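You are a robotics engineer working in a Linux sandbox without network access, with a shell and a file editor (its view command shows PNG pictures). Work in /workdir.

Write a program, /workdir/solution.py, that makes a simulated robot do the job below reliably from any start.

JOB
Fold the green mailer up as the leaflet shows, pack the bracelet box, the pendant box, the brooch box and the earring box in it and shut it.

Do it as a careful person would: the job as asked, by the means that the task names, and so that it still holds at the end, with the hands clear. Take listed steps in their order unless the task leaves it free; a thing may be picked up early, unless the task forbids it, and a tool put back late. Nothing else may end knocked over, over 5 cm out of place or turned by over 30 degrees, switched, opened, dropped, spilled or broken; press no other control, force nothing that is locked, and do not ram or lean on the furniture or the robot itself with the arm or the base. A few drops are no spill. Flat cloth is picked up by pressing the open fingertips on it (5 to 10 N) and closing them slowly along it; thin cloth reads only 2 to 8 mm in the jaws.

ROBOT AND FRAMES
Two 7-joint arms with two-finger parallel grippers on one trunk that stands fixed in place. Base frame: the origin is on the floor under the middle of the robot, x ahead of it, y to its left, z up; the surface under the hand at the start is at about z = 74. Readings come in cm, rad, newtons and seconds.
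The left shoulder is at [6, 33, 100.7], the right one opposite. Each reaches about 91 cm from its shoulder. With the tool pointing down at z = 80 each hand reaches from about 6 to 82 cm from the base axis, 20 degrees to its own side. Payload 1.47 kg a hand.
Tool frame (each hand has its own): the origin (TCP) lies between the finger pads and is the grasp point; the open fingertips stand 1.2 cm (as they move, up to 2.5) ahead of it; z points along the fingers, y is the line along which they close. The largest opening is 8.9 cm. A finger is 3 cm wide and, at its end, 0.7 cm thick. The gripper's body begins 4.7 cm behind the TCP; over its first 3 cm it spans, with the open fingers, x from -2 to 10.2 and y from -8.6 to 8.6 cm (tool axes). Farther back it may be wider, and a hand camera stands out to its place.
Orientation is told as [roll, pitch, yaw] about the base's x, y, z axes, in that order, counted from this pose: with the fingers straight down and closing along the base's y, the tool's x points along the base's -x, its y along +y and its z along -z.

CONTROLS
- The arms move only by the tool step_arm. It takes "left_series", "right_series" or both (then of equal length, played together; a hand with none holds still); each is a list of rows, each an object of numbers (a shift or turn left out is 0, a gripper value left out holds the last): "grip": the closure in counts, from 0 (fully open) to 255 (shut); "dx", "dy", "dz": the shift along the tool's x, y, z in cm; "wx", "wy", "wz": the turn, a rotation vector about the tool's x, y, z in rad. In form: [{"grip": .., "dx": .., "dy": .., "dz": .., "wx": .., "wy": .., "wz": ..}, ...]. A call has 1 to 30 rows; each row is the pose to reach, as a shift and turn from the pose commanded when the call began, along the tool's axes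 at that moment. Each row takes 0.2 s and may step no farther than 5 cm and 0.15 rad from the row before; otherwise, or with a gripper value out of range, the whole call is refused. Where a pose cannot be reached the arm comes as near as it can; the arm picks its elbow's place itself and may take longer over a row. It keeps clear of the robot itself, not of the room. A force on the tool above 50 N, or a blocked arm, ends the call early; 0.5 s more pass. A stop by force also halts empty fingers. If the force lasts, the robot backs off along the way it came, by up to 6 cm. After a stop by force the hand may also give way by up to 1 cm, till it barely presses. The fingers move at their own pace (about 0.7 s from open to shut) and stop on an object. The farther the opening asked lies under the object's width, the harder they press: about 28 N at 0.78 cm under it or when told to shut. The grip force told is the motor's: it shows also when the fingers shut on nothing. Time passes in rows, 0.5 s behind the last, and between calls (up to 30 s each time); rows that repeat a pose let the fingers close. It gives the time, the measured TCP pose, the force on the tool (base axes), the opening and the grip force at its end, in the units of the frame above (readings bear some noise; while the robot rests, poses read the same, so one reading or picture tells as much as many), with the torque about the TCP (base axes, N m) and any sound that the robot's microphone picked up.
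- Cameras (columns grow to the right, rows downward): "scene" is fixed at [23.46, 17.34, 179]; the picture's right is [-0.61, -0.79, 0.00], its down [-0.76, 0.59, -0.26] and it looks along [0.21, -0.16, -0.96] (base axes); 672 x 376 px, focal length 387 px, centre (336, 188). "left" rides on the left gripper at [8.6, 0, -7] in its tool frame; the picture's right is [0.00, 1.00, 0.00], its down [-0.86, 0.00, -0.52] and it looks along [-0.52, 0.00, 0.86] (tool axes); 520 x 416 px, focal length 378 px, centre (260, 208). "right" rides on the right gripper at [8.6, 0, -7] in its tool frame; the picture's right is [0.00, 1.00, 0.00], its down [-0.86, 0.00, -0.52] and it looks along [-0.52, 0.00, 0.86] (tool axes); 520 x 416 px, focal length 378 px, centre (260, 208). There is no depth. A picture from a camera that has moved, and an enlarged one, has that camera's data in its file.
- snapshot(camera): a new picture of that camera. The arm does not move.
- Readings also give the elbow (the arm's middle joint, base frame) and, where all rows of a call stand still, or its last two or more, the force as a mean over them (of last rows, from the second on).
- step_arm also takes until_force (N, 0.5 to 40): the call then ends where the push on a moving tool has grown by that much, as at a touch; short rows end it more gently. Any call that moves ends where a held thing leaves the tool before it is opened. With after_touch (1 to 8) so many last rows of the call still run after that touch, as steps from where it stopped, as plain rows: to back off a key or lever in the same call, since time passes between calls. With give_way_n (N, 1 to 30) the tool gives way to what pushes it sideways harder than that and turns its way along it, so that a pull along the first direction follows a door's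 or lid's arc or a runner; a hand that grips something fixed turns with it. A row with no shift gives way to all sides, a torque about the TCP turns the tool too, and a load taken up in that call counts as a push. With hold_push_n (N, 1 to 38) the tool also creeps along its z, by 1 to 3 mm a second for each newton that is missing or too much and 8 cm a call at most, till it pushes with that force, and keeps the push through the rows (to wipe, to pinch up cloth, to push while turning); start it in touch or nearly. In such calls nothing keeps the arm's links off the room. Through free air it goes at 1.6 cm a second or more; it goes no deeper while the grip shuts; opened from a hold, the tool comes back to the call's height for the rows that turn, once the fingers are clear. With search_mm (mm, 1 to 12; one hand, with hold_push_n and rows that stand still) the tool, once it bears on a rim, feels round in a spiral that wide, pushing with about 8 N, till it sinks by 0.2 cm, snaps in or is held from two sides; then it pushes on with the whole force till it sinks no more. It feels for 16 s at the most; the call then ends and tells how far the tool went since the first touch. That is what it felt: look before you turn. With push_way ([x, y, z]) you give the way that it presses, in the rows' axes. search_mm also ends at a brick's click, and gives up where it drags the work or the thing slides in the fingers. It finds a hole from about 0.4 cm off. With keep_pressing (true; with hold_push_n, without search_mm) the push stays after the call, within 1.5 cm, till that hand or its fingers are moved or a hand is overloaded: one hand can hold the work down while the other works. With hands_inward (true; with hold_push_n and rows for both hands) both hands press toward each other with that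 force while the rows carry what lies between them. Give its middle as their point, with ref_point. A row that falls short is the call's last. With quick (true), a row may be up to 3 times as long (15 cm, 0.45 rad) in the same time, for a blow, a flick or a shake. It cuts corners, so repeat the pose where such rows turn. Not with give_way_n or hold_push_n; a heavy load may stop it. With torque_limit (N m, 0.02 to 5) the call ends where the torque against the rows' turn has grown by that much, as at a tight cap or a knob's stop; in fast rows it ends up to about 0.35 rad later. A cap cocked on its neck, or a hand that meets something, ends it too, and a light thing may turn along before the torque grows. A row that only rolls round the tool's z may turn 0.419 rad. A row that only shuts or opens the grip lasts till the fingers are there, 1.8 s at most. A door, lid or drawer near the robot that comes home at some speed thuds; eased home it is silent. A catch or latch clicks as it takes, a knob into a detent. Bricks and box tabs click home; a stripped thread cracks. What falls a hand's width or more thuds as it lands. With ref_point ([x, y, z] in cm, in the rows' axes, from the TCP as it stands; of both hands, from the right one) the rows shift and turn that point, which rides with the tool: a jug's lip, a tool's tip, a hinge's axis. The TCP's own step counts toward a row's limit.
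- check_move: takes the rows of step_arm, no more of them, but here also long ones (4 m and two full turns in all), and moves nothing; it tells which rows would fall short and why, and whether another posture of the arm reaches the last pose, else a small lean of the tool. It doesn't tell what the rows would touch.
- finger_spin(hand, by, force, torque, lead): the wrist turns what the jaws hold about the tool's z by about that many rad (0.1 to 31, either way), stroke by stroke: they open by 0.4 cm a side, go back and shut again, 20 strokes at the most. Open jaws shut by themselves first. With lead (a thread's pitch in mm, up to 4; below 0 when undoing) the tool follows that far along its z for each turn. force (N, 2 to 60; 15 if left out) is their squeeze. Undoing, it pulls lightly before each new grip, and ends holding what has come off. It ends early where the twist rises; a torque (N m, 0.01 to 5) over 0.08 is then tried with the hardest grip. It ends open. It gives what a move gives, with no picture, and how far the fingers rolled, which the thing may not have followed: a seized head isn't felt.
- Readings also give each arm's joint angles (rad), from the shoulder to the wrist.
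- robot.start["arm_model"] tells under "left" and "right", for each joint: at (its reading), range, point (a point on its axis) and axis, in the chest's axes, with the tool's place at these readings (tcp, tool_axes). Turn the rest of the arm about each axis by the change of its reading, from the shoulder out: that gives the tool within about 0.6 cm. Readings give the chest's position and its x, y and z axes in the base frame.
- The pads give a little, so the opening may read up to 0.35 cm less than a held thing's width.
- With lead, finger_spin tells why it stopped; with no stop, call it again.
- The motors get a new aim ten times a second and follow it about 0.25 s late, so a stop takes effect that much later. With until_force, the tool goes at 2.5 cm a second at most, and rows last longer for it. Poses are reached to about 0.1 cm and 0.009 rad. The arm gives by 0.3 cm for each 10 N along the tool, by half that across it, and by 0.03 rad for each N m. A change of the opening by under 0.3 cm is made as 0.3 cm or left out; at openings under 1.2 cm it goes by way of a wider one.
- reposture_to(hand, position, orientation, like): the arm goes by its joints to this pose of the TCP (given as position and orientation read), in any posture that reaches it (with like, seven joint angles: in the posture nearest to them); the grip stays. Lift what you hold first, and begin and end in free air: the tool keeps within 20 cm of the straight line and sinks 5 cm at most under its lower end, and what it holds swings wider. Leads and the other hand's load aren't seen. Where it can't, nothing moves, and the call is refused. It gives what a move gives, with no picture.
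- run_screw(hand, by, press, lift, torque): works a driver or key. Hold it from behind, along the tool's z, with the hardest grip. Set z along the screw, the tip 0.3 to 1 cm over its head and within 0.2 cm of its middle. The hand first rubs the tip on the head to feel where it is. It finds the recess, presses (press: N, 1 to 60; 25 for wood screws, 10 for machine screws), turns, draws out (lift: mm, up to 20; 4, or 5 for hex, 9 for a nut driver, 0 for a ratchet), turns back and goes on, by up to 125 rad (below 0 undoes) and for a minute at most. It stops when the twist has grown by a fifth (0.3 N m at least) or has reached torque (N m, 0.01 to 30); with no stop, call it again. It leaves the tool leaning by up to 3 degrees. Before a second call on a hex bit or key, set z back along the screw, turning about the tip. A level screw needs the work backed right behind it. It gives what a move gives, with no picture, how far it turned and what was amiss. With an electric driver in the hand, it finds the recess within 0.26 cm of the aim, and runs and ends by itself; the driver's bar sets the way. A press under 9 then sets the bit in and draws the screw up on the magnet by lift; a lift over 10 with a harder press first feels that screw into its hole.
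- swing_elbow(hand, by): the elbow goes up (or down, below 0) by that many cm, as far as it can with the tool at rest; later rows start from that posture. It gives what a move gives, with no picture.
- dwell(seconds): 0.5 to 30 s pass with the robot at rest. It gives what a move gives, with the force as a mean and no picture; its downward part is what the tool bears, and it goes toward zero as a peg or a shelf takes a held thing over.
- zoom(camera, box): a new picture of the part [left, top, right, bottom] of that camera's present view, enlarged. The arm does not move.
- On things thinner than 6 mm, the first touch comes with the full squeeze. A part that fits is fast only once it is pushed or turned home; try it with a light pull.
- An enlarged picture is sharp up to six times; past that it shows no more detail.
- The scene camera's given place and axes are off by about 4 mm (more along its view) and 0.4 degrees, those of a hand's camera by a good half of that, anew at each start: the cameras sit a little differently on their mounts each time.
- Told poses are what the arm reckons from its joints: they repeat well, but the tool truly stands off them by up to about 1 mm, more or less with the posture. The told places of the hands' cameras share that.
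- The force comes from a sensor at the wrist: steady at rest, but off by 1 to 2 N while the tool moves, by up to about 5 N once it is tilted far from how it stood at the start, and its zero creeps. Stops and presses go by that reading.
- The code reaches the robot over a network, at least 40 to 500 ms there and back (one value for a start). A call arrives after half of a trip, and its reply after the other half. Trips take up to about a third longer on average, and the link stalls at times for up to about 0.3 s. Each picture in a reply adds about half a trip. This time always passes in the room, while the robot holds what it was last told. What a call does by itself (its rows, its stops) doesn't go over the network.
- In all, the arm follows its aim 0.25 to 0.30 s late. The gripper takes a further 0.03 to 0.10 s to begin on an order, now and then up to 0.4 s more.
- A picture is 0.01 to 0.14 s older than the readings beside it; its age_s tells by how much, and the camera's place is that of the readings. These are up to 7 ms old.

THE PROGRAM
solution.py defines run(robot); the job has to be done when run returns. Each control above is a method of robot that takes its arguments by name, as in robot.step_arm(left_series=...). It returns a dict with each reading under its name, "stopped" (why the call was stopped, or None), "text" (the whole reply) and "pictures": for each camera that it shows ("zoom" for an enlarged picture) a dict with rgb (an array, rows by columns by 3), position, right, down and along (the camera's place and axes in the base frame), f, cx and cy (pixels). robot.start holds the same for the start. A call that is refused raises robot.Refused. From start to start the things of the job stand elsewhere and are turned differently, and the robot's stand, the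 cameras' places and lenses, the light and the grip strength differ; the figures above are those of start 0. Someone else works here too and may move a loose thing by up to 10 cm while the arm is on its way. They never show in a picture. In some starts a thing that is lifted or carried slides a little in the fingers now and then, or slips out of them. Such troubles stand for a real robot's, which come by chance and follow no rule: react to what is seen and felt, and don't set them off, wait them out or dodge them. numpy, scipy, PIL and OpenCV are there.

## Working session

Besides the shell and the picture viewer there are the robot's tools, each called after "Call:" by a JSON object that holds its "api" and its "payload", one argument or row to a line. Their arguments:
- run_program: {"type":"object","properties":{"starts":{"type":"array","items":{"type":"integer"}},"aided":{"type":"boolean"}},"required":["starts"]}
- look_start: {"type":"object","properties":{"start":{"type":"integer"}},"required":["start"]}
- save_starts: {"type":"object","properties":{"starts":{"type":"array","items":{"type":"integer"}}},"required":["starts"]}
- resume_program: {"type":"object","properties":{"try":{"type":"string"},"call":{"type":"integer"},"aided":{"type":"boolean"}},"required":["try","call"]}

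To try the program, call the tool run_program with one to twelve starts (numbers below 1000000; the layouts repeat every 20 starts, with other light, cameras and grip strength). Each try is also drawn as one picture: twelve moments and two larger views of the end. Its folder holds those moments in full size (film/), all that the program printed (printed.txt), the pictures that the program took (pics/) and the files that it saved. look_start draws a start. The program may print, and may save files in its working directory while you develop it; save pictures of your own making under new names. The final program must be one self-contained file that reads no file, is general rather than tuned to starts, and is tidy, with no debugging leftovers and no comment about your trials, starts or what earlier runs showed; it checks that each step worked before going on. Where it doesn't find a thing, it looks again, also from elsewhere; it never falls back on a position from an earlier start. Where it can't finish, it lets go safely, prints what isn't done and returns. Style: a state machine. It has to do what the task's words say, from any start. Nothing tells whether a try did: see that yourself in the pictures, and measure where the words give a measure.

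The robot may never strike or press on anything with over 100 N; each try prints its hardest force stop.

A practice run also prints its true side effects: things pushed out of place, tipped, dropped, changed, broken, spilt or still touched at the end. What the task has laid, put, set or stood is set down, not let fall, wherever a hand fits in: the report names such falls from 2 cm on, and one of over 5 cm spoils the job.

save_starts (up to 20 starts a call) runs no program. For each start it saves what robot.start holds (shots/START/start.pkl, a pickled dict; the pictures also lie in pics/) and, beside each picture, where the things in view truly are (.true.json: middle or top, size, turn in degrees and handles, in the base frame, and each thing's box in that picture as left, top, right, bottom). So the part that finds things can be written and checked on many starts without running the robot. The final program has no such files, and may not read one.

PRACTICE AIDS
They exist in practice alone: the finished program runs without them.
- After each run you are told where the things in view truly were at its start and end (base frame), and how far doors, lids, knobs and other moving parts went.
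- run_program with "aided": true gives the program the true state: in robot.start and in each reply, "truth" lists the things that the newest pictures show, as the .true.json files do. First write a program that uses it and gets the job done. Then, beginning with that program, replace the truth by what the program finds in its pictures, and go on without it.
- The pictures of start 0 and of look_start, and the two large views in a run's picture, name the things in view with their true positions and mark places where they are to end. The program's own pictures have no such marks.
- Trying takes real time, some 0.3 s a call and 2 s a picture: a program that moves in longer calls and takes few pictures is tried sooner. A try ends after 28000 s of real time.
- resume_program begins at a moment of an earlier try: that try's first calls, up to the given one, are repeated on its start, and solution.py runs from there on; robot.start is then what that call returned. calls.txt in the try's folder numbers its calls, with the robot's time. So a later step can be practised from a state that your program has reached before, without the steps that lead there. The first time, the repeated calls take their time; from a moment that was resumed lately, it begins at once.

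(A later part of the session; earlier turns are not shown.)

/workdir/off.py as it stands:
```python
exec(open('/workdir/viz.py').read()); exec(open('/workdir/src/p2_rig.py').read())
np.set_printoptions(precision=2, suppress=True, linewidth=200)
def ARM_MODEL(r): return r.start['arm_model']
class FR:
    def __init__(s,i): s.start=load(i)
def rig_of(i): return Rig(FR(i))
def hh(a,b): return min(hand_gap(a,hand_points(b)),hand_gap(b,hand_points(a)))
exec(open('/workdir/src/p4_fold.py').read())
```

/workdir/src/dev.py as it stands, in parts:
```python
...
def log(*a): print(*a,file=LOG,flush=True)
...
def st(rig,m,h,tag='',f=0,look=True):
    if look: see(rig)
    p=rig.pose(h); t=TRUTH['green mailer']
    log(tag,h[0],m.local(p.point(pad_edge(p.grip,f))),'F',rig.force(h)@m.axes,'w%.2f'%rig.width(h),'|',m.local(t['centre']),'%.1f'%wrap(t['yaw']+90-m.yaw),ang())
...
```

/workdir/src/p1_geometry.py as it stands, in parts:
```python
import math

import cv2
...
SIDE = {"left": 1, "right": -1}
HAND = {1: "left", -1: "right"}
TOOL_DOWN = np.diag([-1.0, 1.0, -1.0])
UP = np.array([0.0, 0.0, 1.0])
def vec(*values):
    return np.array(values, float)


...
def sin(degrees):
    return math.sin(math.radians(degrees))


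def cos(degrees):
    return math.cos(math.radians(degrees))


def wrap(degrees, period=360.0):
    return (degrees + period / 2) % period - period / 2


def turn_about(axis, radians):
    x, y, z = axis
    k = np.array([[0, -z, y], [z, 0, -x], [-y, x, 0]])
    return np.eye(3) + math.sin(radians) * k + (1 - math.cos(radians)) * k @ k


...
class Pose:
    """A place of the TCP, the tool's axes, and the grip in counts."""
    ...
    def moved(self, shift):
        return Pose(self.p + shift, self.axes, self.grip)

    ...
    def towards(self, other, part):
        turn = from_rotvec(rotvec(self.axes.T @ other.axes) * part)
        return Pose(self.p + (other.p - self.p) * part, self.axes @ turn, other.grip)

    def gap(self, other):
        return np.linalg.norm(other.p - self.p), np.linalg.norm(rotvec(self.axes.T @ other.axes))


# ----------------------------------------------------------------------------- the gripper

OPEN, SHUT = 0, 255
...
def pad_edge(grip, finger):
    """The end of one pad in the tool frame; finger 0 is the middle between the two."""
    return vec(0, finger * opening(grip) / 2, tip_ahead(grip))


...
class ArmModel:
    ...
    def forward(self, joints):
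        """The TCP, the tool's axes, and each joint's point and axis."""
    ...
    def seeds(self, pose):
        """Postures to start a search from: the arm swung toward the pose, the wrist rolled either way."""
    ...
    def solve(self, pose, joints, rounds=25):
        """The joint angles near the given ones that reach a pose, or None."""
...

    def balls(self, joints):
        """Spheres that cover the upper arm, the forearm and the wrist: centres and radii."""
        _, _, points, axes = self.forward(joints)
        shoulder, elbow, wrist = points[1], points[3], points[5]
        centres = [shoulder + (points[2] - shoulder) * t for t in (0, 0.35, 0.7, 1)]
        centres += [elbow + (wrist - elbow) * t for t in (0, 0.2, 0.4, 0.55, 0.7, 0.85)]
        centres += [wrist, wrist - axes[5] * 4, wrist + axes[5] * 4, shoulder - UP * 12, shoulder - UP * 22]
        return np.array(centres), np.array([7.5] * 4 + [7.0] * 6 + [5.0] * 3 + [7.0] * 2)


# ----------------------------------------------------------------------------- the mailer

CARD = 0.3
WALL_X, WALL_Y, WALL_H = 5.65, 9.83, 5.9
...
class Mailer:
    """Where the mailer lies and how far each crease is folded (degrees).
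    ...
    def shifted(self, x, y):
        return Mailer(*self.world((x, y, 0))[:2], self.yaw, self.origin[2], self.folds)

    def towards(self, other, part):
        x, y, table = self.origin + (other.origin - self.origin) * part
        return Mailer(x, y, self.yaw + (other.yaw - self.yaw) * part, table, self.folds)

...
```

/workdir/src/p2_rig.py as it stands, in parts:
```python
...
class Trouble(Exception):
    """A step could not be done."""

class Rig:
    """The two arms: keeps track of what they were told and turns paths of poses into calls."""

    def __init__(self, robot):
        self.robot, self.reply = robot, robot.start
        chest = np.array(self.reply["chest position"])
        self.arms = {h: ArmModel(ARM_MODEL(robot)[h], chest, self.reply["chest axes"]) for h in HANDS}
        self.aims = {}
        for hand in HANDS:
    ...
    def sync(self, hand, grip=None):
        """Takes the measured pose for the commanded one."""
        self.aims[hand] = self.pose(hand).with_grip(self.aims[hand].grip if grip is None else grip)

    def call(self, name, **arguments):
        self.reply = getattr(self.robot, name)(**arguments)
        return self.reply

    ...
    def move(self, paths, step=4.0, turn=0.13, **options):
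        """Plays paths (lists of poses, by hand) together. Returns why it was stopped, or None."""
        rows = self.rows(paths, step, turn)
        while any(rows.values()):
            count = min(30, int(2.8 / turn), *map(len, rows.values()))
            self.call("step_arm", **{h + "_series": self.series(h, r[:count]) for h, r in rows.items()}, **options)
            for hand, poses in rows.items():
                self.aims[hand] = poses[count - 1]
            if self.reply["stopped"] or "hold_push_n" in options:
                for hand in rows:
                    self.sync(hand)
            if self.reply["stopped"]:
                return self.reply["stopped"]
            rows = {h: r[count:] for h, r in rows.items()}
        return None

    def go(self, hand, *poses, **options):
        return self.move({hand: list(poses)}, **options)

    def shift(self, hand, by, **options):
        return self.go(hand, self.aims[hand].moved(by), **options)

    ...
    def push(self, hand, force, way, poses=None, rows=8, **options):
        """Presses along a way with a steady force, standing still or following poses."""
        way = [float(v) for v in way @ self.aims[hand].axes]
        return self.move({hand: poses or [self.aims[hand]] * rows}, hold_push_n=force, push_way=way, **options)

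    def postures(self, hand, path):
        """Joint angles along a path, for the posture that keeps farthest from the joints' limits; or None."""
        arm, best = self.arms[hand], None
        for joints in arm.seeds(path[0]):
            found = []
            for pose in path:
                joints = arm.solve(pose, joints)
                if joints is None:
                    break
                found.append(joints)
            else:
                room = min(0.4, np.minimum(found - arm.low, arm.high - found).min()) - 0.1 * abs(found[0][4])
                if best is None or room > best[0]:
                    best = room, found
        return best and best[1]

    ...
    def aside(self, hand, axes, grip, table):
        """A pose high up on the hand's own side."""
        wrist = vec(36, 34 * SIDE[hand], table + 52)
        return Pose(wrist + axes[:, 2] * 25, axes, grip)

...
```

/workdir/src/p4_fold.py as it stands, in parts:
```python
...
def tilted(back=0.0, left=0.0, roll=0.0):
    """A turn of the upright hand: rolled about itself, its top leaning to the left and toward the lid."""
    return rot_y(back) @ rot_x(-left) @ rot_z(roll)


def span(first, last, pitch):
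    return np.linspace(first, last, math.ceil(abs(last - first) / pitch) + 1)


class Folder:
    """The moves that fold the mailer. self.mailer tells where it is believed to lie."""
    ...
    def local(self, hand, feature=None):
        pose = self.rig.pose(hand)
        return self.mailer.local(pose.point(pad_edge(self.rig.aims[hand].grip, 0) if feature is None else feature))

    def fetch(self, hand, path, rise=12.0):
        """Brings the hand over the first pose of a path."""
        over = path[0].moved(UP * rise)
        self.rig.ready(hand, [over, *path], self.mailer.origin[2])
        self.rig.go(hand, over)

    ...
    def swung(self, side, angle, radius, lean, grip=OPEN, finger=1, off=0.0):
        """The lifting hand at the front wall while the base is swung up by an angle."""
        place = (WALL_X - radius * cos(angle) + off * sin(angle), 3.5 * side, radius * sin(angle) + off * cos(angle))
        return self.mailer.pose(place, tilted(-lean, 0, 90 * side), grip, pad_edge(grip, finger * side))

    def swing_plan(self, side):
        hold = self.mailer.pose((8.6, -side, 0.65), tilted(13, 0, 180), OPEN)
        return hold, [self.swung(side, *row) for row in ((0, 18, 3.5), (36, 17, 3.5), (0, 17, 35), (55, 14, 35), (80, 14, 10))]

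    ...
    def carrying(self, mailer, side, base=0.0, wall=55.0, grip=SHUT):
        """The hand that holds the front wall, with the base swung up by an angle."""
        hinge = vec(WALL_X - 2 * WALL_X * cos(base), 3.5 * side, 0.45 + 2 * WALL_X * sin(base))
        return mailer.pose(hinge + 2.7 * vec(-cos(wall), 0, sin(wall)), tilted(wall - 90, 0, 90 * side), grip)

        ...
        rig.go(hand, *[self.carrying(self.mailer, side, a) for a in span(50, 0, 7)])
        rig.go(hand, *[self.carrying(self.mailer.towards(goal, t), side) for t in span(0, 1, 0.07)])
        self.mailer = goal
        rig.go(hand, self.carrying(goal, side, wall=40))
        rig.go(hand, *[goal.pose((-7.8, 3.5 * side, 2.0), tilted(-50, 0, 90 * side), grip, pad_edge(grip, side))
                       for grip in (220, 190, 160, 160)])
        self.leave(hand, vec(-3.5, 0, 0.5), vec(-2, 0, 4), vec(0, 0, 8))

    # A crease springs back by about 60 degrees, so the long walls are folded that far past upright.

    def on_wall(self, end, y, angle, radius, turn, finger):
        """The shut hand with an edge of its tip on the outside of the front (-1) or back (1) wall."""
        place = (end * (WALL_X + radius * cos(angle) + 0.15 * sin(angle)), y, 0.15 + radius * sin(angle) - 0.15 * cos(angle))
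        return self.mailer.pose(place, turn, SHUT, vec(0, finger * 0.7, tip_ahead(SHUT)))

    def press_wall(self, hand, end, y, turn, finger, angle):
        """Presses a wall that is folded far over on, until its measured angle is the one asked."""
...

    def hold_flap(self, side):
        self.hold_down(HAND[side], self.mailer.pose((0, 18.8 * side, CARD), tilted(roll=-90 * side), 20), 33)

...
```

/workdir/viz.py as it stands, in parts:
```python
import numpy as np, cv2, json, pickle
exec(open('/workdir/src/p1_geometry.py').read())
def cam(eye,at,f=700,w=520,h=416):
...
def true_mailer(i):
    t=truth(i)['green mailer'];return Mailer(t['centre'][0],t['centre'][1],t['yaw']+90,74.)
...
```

View /workdir/v/a.png

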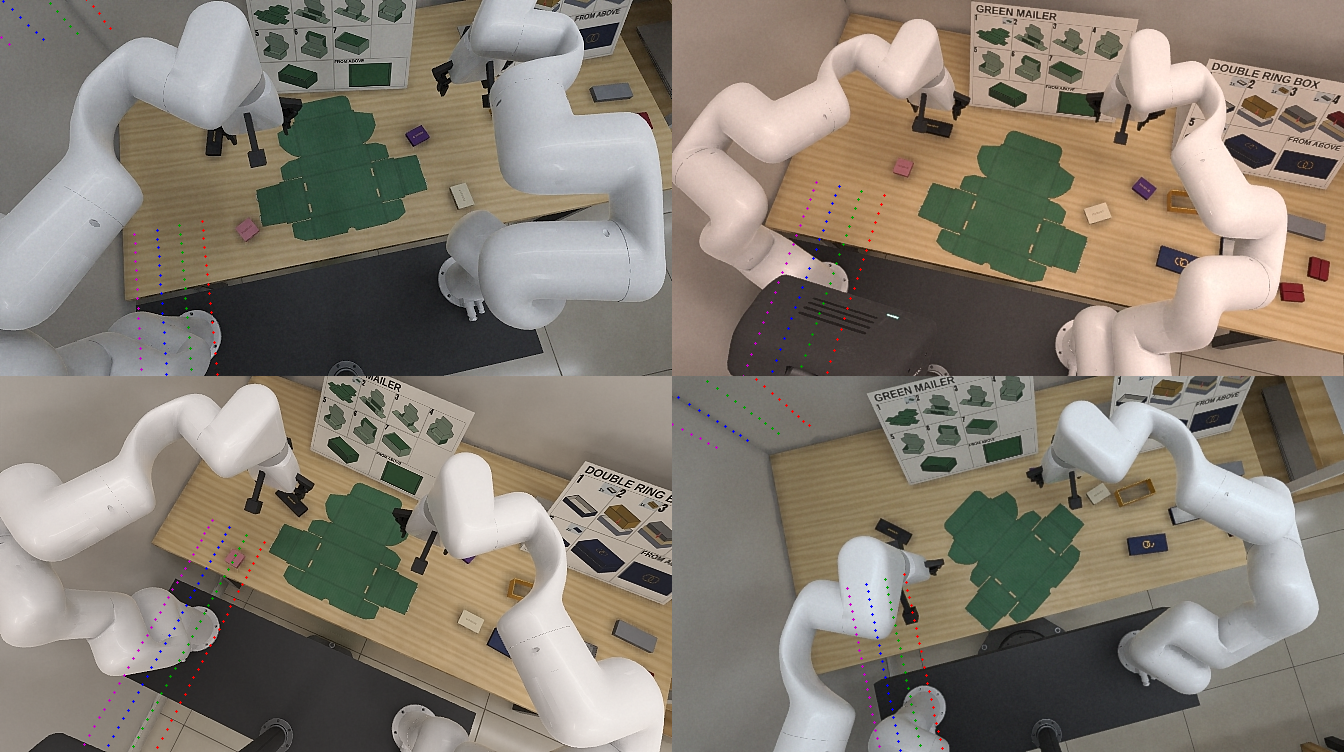

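```bash
cd /workdir
python3 - <<'E'
s=open('/workdir/src/p1_geometry.py').read()
a=s.index('    def balls'); b=s.index('# ----------------------------------------------------------------------------- the mailer')
s=s[:a]+'''    def swivels(self, pose, joints):
        """The postures that reach the same pose with the elbow swung to either side."""
        found = [joints]
        for way in (1, -1):
            now, last = joints, None
            for _ in range(4):
                tcp, _, points, axes = self.forward(now)
                idle = np.linalg.svd(np.vstack([np.cross(axes, tcp - points).T / 25, axes.T]))[2][-1]
                last = idle * (way if last is None else np.sign(idle @ last))
                now = self.solve(pose, np.clip(now + 0.4 * last, self.low, self.high))
                if now is None:
                    break
                found.append(now)
        return found

    def follow(self, poses, joints):
        """The joint angles along poses, as the robot would pick them; or None."""
        found = []
        for pose in poses:
            joints = self.solve(pose, joints)
            if joints is None:
                return None
            found.append(joints)
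        return np.array(found)

    def balls(self, joints):
        """Centres of spheres (see BALL_RADII) that cover the arm down to the gripper."""
        tcp, tool, points, axes = self.forward(joints)
        shoulder, elbow, wrist = points[1], points[3], points[5]
        centres = [shoulder - UP * 22, shoulder - UP * 11, shoulder, (shoulder + points[2]) / 2, points[2]]
        centres += [elbow + (wrist - elbow) * t for t in (0, 0.2, 0.4, 0.6, 0.8)]
        centres += [wrist - axes[5] * 4, wrist + axes[5] * 4] + [tcp - tool[:, 2] * back for back in (29, 23, 17)]
        return np.array(centres)


BALL_RADII = np.array([6.5] * 5 + [6.5, 6.5, 6.0, 6.5, 6.5] + [4.5] * 2 + [4.5, 4.2, 4.0])


'''+s[b:]
s=s.replace('''    def gap(self, other):''','''    def upright(self):
        """The tool's axes after the least turn that points it straight down."""
        axis = np.cross(self.axes[:, 2], -UP)
        length = np.linalg.norm(axis)
        return self.axes if length < 1e-6 else turn_about(axis / length, math.atan2(length, -self.axes[2, 2])) @ self.axes

    def gap(self, other):''')
s=s.replace('''# ----------------------------------------------------------------------------- the gripper
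''','''def in_steps(path, step, turn):
    """A path of poses with further ones put in between."""
    poses = [path[0]]
    for a, b in zip(path, path[1:]):
        count = max(1, math.ceil(max(np.array(a.gap(b)) / (step, turn))))
        poses += [a.towards(b, (k + 1) / count) for k in range(count)]
    return poses


# ----------------------------------------------------------------------------- the gripper
''')
open('/workdir/src/p1_geometry.py','w').write(s)

s=open('/workdir/src/p2_rig.py').read()
a=s.index('    def postures')
s=s[:a]+'''    def aside(self, hand, pose):
        """The waiting place of a hand: high on its own side, upright, and rolled like a pose."""
        return Pose((38, 30 * SIDE[hand], TABLE + 29), pose.upright(), pose.grip)

    def above(self, pose):
        return Pose((*pose.p[:2], max(TABLE + 27, pose.p[2])), pose.axes, pose.grip)

    def courses(self, hand, path):
        """The ways in which an arm can go from aside along a path, each with a mark (1 is good, under 0 is bad)."""
        arm, found = self.arms[hand], []
        lead = in_steps([path[0], self.above(path[0]), self.aside(hand, path[0])], 9, 0.35)
        work = in_steps(path, 9, 0.35)
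        for seed in arm.seeds(path[0]):
            first = arm.solve(path[0], seed)
            for joints in [] if first is None else arm.swivels(path[0], first):
                back, on = arm.follow(lead, joints), arm.follow(work, joints)
                if back is None or on is None:
                    continue
                angles = np.vstack([back[::-1], on])
                balls = np.array([arm.balls(j) for j in angles])
                room = np.minimum(angles - arm.low, arm.high - angles).min()
                side_room = (ROOM_WIDTH[hand] - balls[..., 1] * SIDE[hand] - BALL_RADII).min()
                column = np.linalg.norm(balls[:, -5:, None] - balls[:, None, :4], axis=3).min() - 12
                mark = min(1.0, (room - 0.06) / 0.2, side_room / 3, column / 4, (balls[:, 4:, 2].min() - TABLE - 6) / 4,
                           (balls[..., 0].min() + 14) / 4, (1.3 - np.abs(np.diff(angles, axis=0)).max()) / 0.6)
                found.append(Course(mark + 0.01 * (balls[:, 5, 2].mean() - TABLE - 55), angles[0], balls, len(lead)))
        return found

    def plan(self, paths):
        """The best courses for one path, or for two of which the first ends before the second begins."""
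        options = [self.courses(hand, path) for hand, path in paths.items()]
        best = -math.inf, None
        for courses in itertools.product(*options):
            mark = min(course.mark for course in courses) + 0.1 * sum(course.mark for course in courses)
            if len(courses) == 2 and mark > best[0]:
                first, second = courses
                gaps = np.linalg.norm(first.balls[-1][:, None, None] - second.balls[None], axis=3)
                mark = min(mark, ((gaps - BALL_RADII[:, None, None] - BALL_RADII).min() + 1) / 3)
            if mark > best[0]:
                best = mark, courses
        return best

    def prepare(self, paths):
        """Turns the hands, which wait aside, into the postures for their paths."""
        mark, courses = self.plan(paths)
        log('  plan',list(paths),round(mark,2))
        if mark < -0.3:
            raise Trouble("the arms cannot reach the work")
        for (hand, path), course in zip(paths.items(), courses):
            wait = self.aside(hand, path[0])
            angles = Rotation.from_matrix(wait.axes @ TOOL_DOWN).as_euler("xyz")
            self.call("reposture_to", hand=hand, position=wait.p.tolist(), orientation=angles.tolist(),
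                      like=course.start.tolist())
            self.sync(hand)
            if self.reply["stopped"]:
                raise Trouble(self.reply["stopped"])

    def come(self, hand, pose, gap=3.0):
        """From aside to a little over a pose."""
        self.go(hand, self.above(pose), pose.moved(UP * (gap + 4)))
        self.go(hand, pose.moved(UP * gap), step=1.5)

    def retire(self, hand):
        """Straight up, then aside."""
        self.sync(hand)
        self.go(hand, self.above(self.aims[hand]), self.aside(hand, self.aims[hand]))
        self.sync(hand)
'''
s=s.replace('''class Rig:''','''Course = collections.namedtuple("Course", "mark start balls lead")
TABLE = 74.0
ROOM_WIDTH = {"left": 51.0, "right": 62.0}


class Rig:''')
s=s.replace('''Returns why it was stopped, or None."""''','''True if it ended at a touch that was asked for."""''')
s=s.replace('''            if self.reply["stopped"]:
                return self.reply["stopped"]
            rows = {h: r[count:] for h, r in rows.items()}
        return None''','''            if self.reply["stopped"]:
                if "until_force" in options and "limit" not in self.reply["stopped"]:
                    return True
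                raise Trouble(self.reply["stopped"].split(";")[0])
            rows = {h: r[count:] for h, r in rows.items()}
        return False''')
open('/workdir/src/p2_rig.py','w').write(s)
s=open('/workdir/src/p1_geometry.py').read()
open('/workdir/src/p1_geometry.py','w').write(s.replace('import math\n','import collections\nimport itertools\nimport math\n',1))
E
echo "def log(*a): pass" >> off.py
cat > t1.py <<'E'
exec(open('/workdir/off.py').read())
import time
for i in range(20):
    rig=rig_of(i); f=Folder(rig); m=f.mailer=true_mailer(i); m.yaw=wrap(m.yaw); out=[]; t=time.time()
    for s in (1,-1):
        hold,path=f.swing_plan(s); x,y=m.origin[:2]; goal=Mailer(min(x,max(x-5,38)),y*.5,0,74)
        mk,c=rig.plan({HAND[-s]:[hold],HAND[s]:path})
        path2=path+[f.carrying(m,s,50),f.carrying(m,s),f.carrying(goal,s),f.carrying(goal,s,wall=40)]
        out+= [HAND[s][0],round(mk,2),round(rig.plan({HAND[s]:path2})[0],2)]
    print(i,m.origin[:2],round(m.yaw),*out,round(time.time()-t,1))
E
python3 t1.py
```

```text
0 [35.7  1.6] -36 l 0.47 0.09 r -0.57 1.1 0.3
1 [36.1  9.5] -38 l -0.97 -1.09 r -2.12 1.08 0.4
2 [ 34.1 -12.5] 22 l -0.06 1.08 r -0.46 -inf 0.3
3 [35.1 -8.5] 2 l 0.38 1.1 r 0.29 0.19 0.3
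4 [31.3 -7.6] -8 l 0.57 0.95 r 0.05 -0.04 0.3
5 [42.2 -2.5] 12 l -0.36 1.1 r 0.72 0.49 0.4
6 [39.   2.3] -2 l 0.17 0.46 r 0.41 0.93 0.3
7 [ 37.6 -14.8] 13 l -0.61 1.08 r 0.03 -0.12 0.3
8 [44.8  7.7] -11 l 0.82 0.73 r -0.07 1.09 0.4
9 [39.4 -6.5] 34 l 0.02 1.09 r 0.17 -0.01 0.4
10 [36.4  3.4] -36 l 0.17 0.03 r -0.43 1.1 0.4
11 [42.   9.4] 2 l 0.78 0.21 r 0.13 1.09 0.3
12 [45.5 -8.3] -7 l 0.65 0.74 r -inf 0.56 0.3
13 [43.3 -3. ] 5 l -0.18 1.05 r 0.49 0.26 0.3
14 [34.7 -9.2] 11 l -0.46 1.09 r 0.13 -0.03 0.4
15 [56.6  4.3] -26 l -inf 1.08 r -inf 1.06 0.3
16 [40.7 -4.4] -21 l 0.35 0.3 r 0.08 -0.44 0.4
17 [43.1 -6.3] -27 l 0.68 0.75 r -inf -0.66 0.3
18 [40.9  2.6] 0 l 0.08 0.54 r 0.43 0.84 0.3
19 [39.5  4.3] 7 l 0.03 0.74 r 0.48 0.69 0.3
```

```bash
cd /workdir; python3 - <<'E'
s=open('/workdir/src/p4_fold.py').read()
s=s.replace("hold = self.mailer.pose((8.6, -side, 0.65), tilted(13, 0, 180), OPEN)","hold = self.mailer.pose((8.4, side, 0.6), tilted(0, -lean * side, 180), SHUT)").replace("def swing_plan(self, side):","def swing_plan(self, side, lean):")
open('/workdir/src/p4_fold.py','w').write(s)
E
cat > t1.py <<'E'
exec(open('/workdir/off.py').read())
import time
for i in range(20):
    rig=rig_of(i); f=Folder(rig); m=f.mailer=true_mailer(i); m.yaw=wrap(m.yaw); out=[]; t=time.time()
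    for s in (1,-1):
        x,y=m.origin[:2]; goal=Mailer(min(x,max(x-5,38)),y*.5,0,74); out.append(HAND[s][0])
        for lean in (15,25,35):
            hold,path=f.swing_plan(s,lean)
            path2=path+[f.carrying(m,s,50),f.carrying(m,s),f.carrying(goal,s)]
            out+= [round(rig.plan({HAND[-s]:[hold],HAND[s]:path})[0],2)]
        out.append('(%.2f)'%rig.plan({HAND[s]:path2})[0])
    print(i,m.origin[:2],round(m.yaw),*out,round(time.time()-t,1))
for lean in (15,25,35): print(hh(f.swing_plan(s,lean)[0],f.swung(s,80,14,10,SHUT,0)))
E
python3 t1.py
```

```text
0 [35.7  1.6] -36 l 0.47 0.47 0.36 (0.10) r -0.11 0.75 1.19 (1.10) 0.7
1 [36.1  9.5] -38 l -0.97 -0.97 -0.97 (-1.08) r -1.57 -0.8 -0.11 (1.08) 0.7
2 [ 34.1 -12.5] 22 l 0.73 1.18 1.17 (1.08) r -0.46 -0.46 -0.46 (-inf) 0.7
3 [35.1 -8.5] 2 l 0.88 1.18 1.2 (1.10) r 0.29 0.29 0.29 (0.19) 0.7
4 [31.3 -7.6] -8 l 0.99 1.05 1.05 (0.95) r 0.05 0.05 0.05 (-0.04) 0.7
5 [42.2 -2.5] 12 l 0.86 1.15 1.15 (1.10) r 1.03 1.03 1.03 (0.49) 0.7
6 [39.   2.3] -2 l 0.87 0.87 0.87 (0.77) r 1.03 1.03 1.03 (0.93) 0.7
7 [ 37.6 -14.8] 13 l 0.8 1.17 1.18 (1.08) r 0.04 0.04 0.04 (-0.13) 0.7
8 [44.8  7.7] -11 l 0.82 0.82 0.82 (0.73) r 0.64 1.17 1.18 (1.09) 0.7
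9 [39.4 -6.5] 34 l 0.46 1.17 1.17 (1.09) r 0.17 0.17 0.17 (-0.00) 0.7
10 [36.4  3.4] -36 l 0.17 0.17 -0.39 (0.03) r 0.05 1.0 1.19 (1.10) 0.7
11 [42.   9.4] 2 l 0.79 0.79 0.79 (0.69) r 0.97 1.19 1.19 (1.09) 0.7
12 [45.5 -8.3] -7 l 1.05 1.16 1.16 (1.06) r 1.14 1.14 1.14 (0.88) 0.7
13 [43.3 -3. ] 5 l 0.47 1.14 1.13 (1.05) r 1.02 1.02 1.02 (0.70) 0.7
14 [34.7 -9.2] 11 l -0.21 1.18 1.19 (1.09) r 0.13 0.13 0.13 (-0.03) 0.7
15 [56.6  4.3] -26 l 1.15 1.16 1.16 (1.08) r 0.27 1.11 1.11 (1.06) 0.7
16 [40.7 -4.4] -21 l 0.38 0.4 0.4 (0.30) r 0.09 0.09 0.09 (-0.01) 0.7
17 [43.1 -6.3] -27 l 0.87 0.87 0.87 (0.75) r 0.09 0.09 0.09 (-0.02) 0.7
18 [40.9  2.6] 0 l 0.12 0.61 1.03 (0.93) r 0.94 0.94 0.94 (0.84) 0.7
19 [39.5  4.3] 7 l 0.84 0.96 0.96 (0.86) r 0.78 0.78 0.78 (0.69) 0.7
0.28228942919084504
1.5889152439284864
3.3494062212719427
```

```bash
cd /workdir; python3 - <<'E'
s=open('/workdir/src/p4_fold.py').read()
a=s.index('    def fetch'); b=s.index('    # A crease springs back')
s=s[:a]+'''    def shift(self, hand, *shifts, step=2.0):
        """Moves a hand from where it truly is by shifts in the mailer's frame."""
        self.rig.sync(hand)
        places = np.cumsum(shifts, axis=0) @ self.mailer.axes.T
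        self.rig.go(hand, *[self.rig.aims[hand].moved(p) for p in places], step=step)
        self.rig.sync(hand)

    def hold_down(self, hand, pose, force):
        """Presses the mailer onto the table and keeps it so."""
        self.rig.come(hand, pose, 0.6)
        self.rig.push(hand, force, -UP, keep_pressing=True)

    def let_up(self, hand):
        self.shift(hand, UP * 1.5, step=0.5)
        self.rig.retire(hand)

    # The back crease is broken in from the front: the base is swung up while the back wall is held flat.

    def swung(self, side, angle, radius, lean, grip=OPEN, finger=1, off=0.0):
        """The lifting hand at the front wall while the base is swung up by an angle."""
        place = (WALL_X - radius * cos(angle) + off * sin(angle), 3.5 * side, radius * sin(angle) + off * cos(angle))
        return self.mailer.pose(place, tilted(-lean, 0, 90 * side), grip, pad_edge(grip, finger * side))

    def swing_paths(self, side):
        hold = self.mailer.pose((8.4, side, 0.6), tilted(0, -33 * side, 180), SHUT)
        rows = ((0, 18, 3.5), (36, 17, 3.5), (0, 17, 20), (70, 14, 20), (80, 14, 10))
        return {HAND[-side]: [hold], HAND[side]: [self.swung(side, *row) for row in rows]}

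    def lift_edge(self, hand, outward, length, first, last, force):
        """Takes a panel's edge up along its arc by the friction of a pad that is pushed against it."""
        for start, end in zip(span(first, last, 20), span(first, last, 20)[1:]):
            pose, middle = self.rig.aims[hand], (start + end) / 2
            arc = [pose.moved(length * (outward * (cos(a) - cos(start)) + UP * (sin(a) - sin(start))))
                   for a in span(start, end, 1.6)[1:]]
            self.rig.push(hand, force, -outward * cos(middle) - UP * sin(middle), arc)

    def lift_base(self, side):
        """Lifts the front edge far enough to leave it standing off the table."""
        rig, hand, inward = self.rig, HAND[side], self.mailer.axes[:, 0]
        rig.come(hand, self.swung(side, 0, 17.9, 3.5), 0.7)
        rig.go(hand, self.swung(side, 0, 17.9, 3.5, off=-0.08), step=0.3)
        rig.push(hand, 7, inward, rows=10)
        self.mailer = self.mailer.shifted(self.local(hand, pad_edge(OPEN, side))[0] + 11.52, 0)
        self.lift_edge(hand, -inward, 17.2, 0, 38, 6)
        self.shift(hand, vec(-5, 0, 0))

    def scoop_front_wall(self, side):
        """Takes the raised edge on a pad and swings the base up until the wall lies between the fingers."""
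        rig, hand, inward = self.rig, HAND[side], self.mailer.axes[:, 0]
        rig.go(hand, self.swung(side, 22, 21, 20), self.swung(side, 0, 18, 20, off=2.5))
        rig.go(hand, self.swung(side, 0, 17.8, 20, off=0.2), step=0.6)
        rig.push(hand, 4, inward, rows=12)
        self.lift_edge(hand, -inward, 17.2, 7, 47, 4)
        rig.go(hand, self.swung(side, 55, 14.8, 20), self.swung(side, 63, 14.3, 20), self.swung(side, 70, 14, 20), step=1.2)

    def crease_back(self, side):
        rig, hand = self.rig, HAND[side]
        rig.go(hand, *[self.swung(side, 70, 14, 20, grip) for grip in (50, 100, 150, 200, 230, SHUT, SHUT)])
        rig.go(hand, *[self.swung(side, a, 14, 90 - a, SHUT, 0, 0.15) for a in (74, 78, 82, 76, 70)])
        rig.go(hand, *[self.carrying(self.mailer, side, a) for a in (64, 58)])

    def carrying(self, mailer, side, base=0.0, wall=70.0):
        """The hand that holds the front wall, with the base swung up by an angle."""
        hinge = vec(WALL_X - 2 * WALL_X * cos(base), 3.5 * side, 0.15 + 0.3 * cos(base) + 2 * WALL_X * sin(base))
        return mailer.pose(hinge + 2.7 * vec(-cos(wall), 0, sin(wall)), tilted(wall - 90, 0, 90 * side), SHUT)

    def lay_and_square(self, side, goal):
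        """Lays the base down again, draws the mailer to its working place and lets go."""
        rig, hand = self.rig, HAND[side]
        rig.go(hand, *[self.carrying(self.mailer, side, a) for a in span(52, 0, 7)])
        rig.go(hand, *[self.carrying(self.mailer.towards(goal, t), side) for t in span(0, 1, 0.07)])
        self.mailer = goal
        rig.go(hand, self.carrying(goal, side, wall=58))
        rig.go(hand, *[goal.pose((-7.3 - 0.5 * k, 3.5 * side, 2.6 - 0.3 * k), tilted(-32, 0, 90 * side), grip, pad_edge(grip, side))
                       for k, grip in enumerate((230, 190, 150, 110, 70))])
        self.shift(hand, vec(-2.5, 0, -0.3), vec(-0.5, 0, 4))
        rig.retire(hand)

'''+s[b:]
a=s.index('    def hold_flap')
s=s[:a]+'''    def on_flap(self, side):
        return self.mailer.pose((0, 18.8 * side, CARD), tilted(roll=-90 * side), 20)

    def back_wall_path(self, side):
        def at(angle, radius):
            return self.on_wall(1, -2.0 * side, angle, radius, tilted(np.interp(angle, (60, 130), (-8, 8)), 0, 90 * side), side)
        start = self.mailer.folds["back"]
        path = [at(start, 23.8).moved(UP * -3.5)] + [at(a, 22.2).moved(UP * -2.5 * cos(a)) for a in span(start + 5, 60, 6)]
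        path += [at(a, np.interp(a, (60, 90), (21, 19.5))) for a in span(68, 133, 6)]
        return path + [at(133, r) for r in (15, 10, 5.1)]

    def raise_back_wall(self, side, angle):
        rig, hand, path = self.rig, HAND[side], self.back_wall_path(side)
        rig.come(hand, path[0]); 
        rig.go(hand, path[0], step=1.5); st(rig,self.mailer,hand,'hook')
        rig.go(hand, *path[1:6]); st(rig,self.mailer,hand,'o1')
        rig.go(hand, *path[6:-3]); st(rig,self.mailer,hand,'over')
        rig.go(hand, *path[-3:], step=2.5); st(rig,self.mailer,hand,'down')
        self.press_wall(hand, 1, -2.0 * side, tilted(8, 0, 90 * side), side, angle)
        rig.go(hand, *path[:-16:-1])
        rig.go(hand, rig.above(rig.aims[hand]))

    def front_wall_path(self, side):
        def at(angle, radius=5.1):
            return self.on_wall(-1, -4.0 * side, angle, radius, tilted(np.interp(angle, (40, 110), (-32, -18)), 0, 90 * side), -side)
        return [at(10, 8.5)] + [at(a) for a in span(14, 133, 8)]

    def raise_front_wall(self, side, angle):
        rig, hand, path = self.rig, HAND[side], self.front_wall_path(side)
        rig.come(hand, path[0])
        rig.go(hand, *path, step=1.5); st(rig,self.mailer,hand,'over')
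        self.press_wall(hand, -1, -4.0 * side, tilted(-18, 0, 90 * side), -side, angle)
        rig.go(hand, *path[:-9:-1])
        self.shift(hand, vec(-1.5, 0, 0))
        rig.retire(hand)
'''
open('/workdir/src/p4_fold.py','w').write(s)
E
cat > t1.py <<'E'
exec(open('/workdir/off.py').read())
import time
for i in range(20):
    rig=rig_of(i); f=Folder(rig); m=f.mailer=true_mailer(i); m.yaw=wrap(m.yaw); out=[]; t=time.time()
    x,y=m.origin[:2]; goal=Mailer(min(x,max(x-5,38)),y*.5,0,74,{'back':35})
    for s in (1,-1):
        out.append(HAND[s][0]); P=f.swing_paths(s)
        out+= [round(rig.plan(P)[0],2)]
        out.append('(%.2f)'%rig.plan({HAND[s]:P[HAND[s]]+[f.carrying(m,s,50),f.carrying(m,s),f.carrying(goal,s),f.carrying(goal,s,wall=58)]})[0])
    f.mailer=goal
    for s in (1,-1):
        out+=['|',round(rig.plan({HAND[-s]:[f.on_flap(-s)],HAND[s]:f.back_wall_path(s)[::3]})[0],2),round(rig.plan({HAND[-s]:[f.on_flap(-s)],HAND[s]:f.front_wall_path(s)[::4]})[0],2)]
    print(i,m.origin[:2],round(m.yaw),*out,round(time.time()-t,1))
print(hh(P['left'][0],f.swung(s,82,14,8,SHUT,0)),min(hh(f.on_flap(-s),p) for p in f.back_wall_path(s)+f.front_wall_path(s)))
E
python3 t1.py
```

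```text
0 [35.7  1.6] -36 l 0.56 (0.49) r 1.19 (1.10) | 1.18 -1.31 | 1.18 1.0 0.6
1 [36.1  9.5] -38 l 0.0 (-0.10) r -0.24 (1.09) | 1.14 -0.24 | 1.06 0.97 0.6
2 [ 34.1 -12.5] 22 l 1.17 (1.09) r -0.48 (-0.57) | 1.16 0.18 | 0.42 -inf 0.5
3 [35.1 -8.5] 2 l 1.2 (1.10) r 0.87 (0.50) | 1.17 0.12 | 1.19 1.09 0.6
4 [31.3 -7.6] -8 l 1.18 (1.10) r 0.05 (-0.04) | 0.97 -0.68 | 0.34 -0.01 0.6
5 [42.2 -2.5] 12 l 1.15 (1.10) r 1.05 (0.95) | 1.16 -0.63 | 1.17 0.73 0.6
6 [39.   2.3] -2 l 0.96 (0.87) r 1.2 (1.10) | 1.17 -0.24 | 1.17 0.9 0.6
7 [ 37.6 -14.8] 13 l 1.18 (1.08) r 0.48 (0.20) | -inf 0.94 | 1.19 0.58 0.6
8 [44.8  7.7] -11 l 0.82 (0.73) r 1.18 (1.09) | 1.17 -0.41 | -inf 1.19 0.6
9 [39.4 -6.5] 34 l 1.17 (1.09) r 0.67 (0.57) | 1.08 0.37 | 1.18 1.19 0.6
10 [36.4  3.4] -36 l 0.47 (0.88) r 1.19 (1.10) | 1.18 -0.69 | 1.17 1.19 0.6
11 [42.   9.4] 2 l 0.91 (0.82) r 1.19 (1.09) | 1.18 -0.98 | 1.15 1.19 0.6
12 [45.5 -8.3] -7 l 1.17 (1.09) r 1.17 (1.11) | -inf -0.83 | 1.17 1.12 0.6
13 [43.3 -3. ] 5 l 1.15 (1.10) r 1.14 (1.05) | 1.16 -0.6 | 1.17 1.19 0.6
14 [34.7 -9.2] 11 l 1.19 (1.10) r 0.69 (0.35) | 1.17 0.06 | 1.19 0.37 0.5
15 [56.6  4.3] -26 l 1.16 (1.08) r 1.11 (1.06) | -inf 1.19 | -inf 1.19 0.5
16 [40.7 -4.4] -21 l 1.17 (1.07) r 0.09 (-0.01) | 1.16 0.37 | -inf -inf 0.6
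17 [43.1 -6.3] -27 l 1.18 (1.10) r 0.09 (-0.00) | 1.16 0.54 | -inf 0.37 0.6
18 [40.9  2.6] 0 l 1.01 (0.97) r 1.19 (1.10) | 0.91 -0.3 | 1.17 0.7 0.6
19 [39.5  4.3] 7 l 1.19 (1.10) r 1.2 (1.10) | 1.18 -0.47 | 1.16 1.19 0.6
4.0 0.4241162736466739
```

```bash
cd /workdir; ls; cat mk.sh
```

```text
ikchk.py
mk.sh
mont.py
off.py
pics
runs
shots
solution.py
src
start0
t1.py
v
viz.py
#!/bin/bash
cd /workdir; cat src/p1_geometry.py src/p2_rig.py src/p4_fold.py src/dev.py "$@" > solution.py; python3 -c "import ast;ast.parse(open('solution.py').read())"
```

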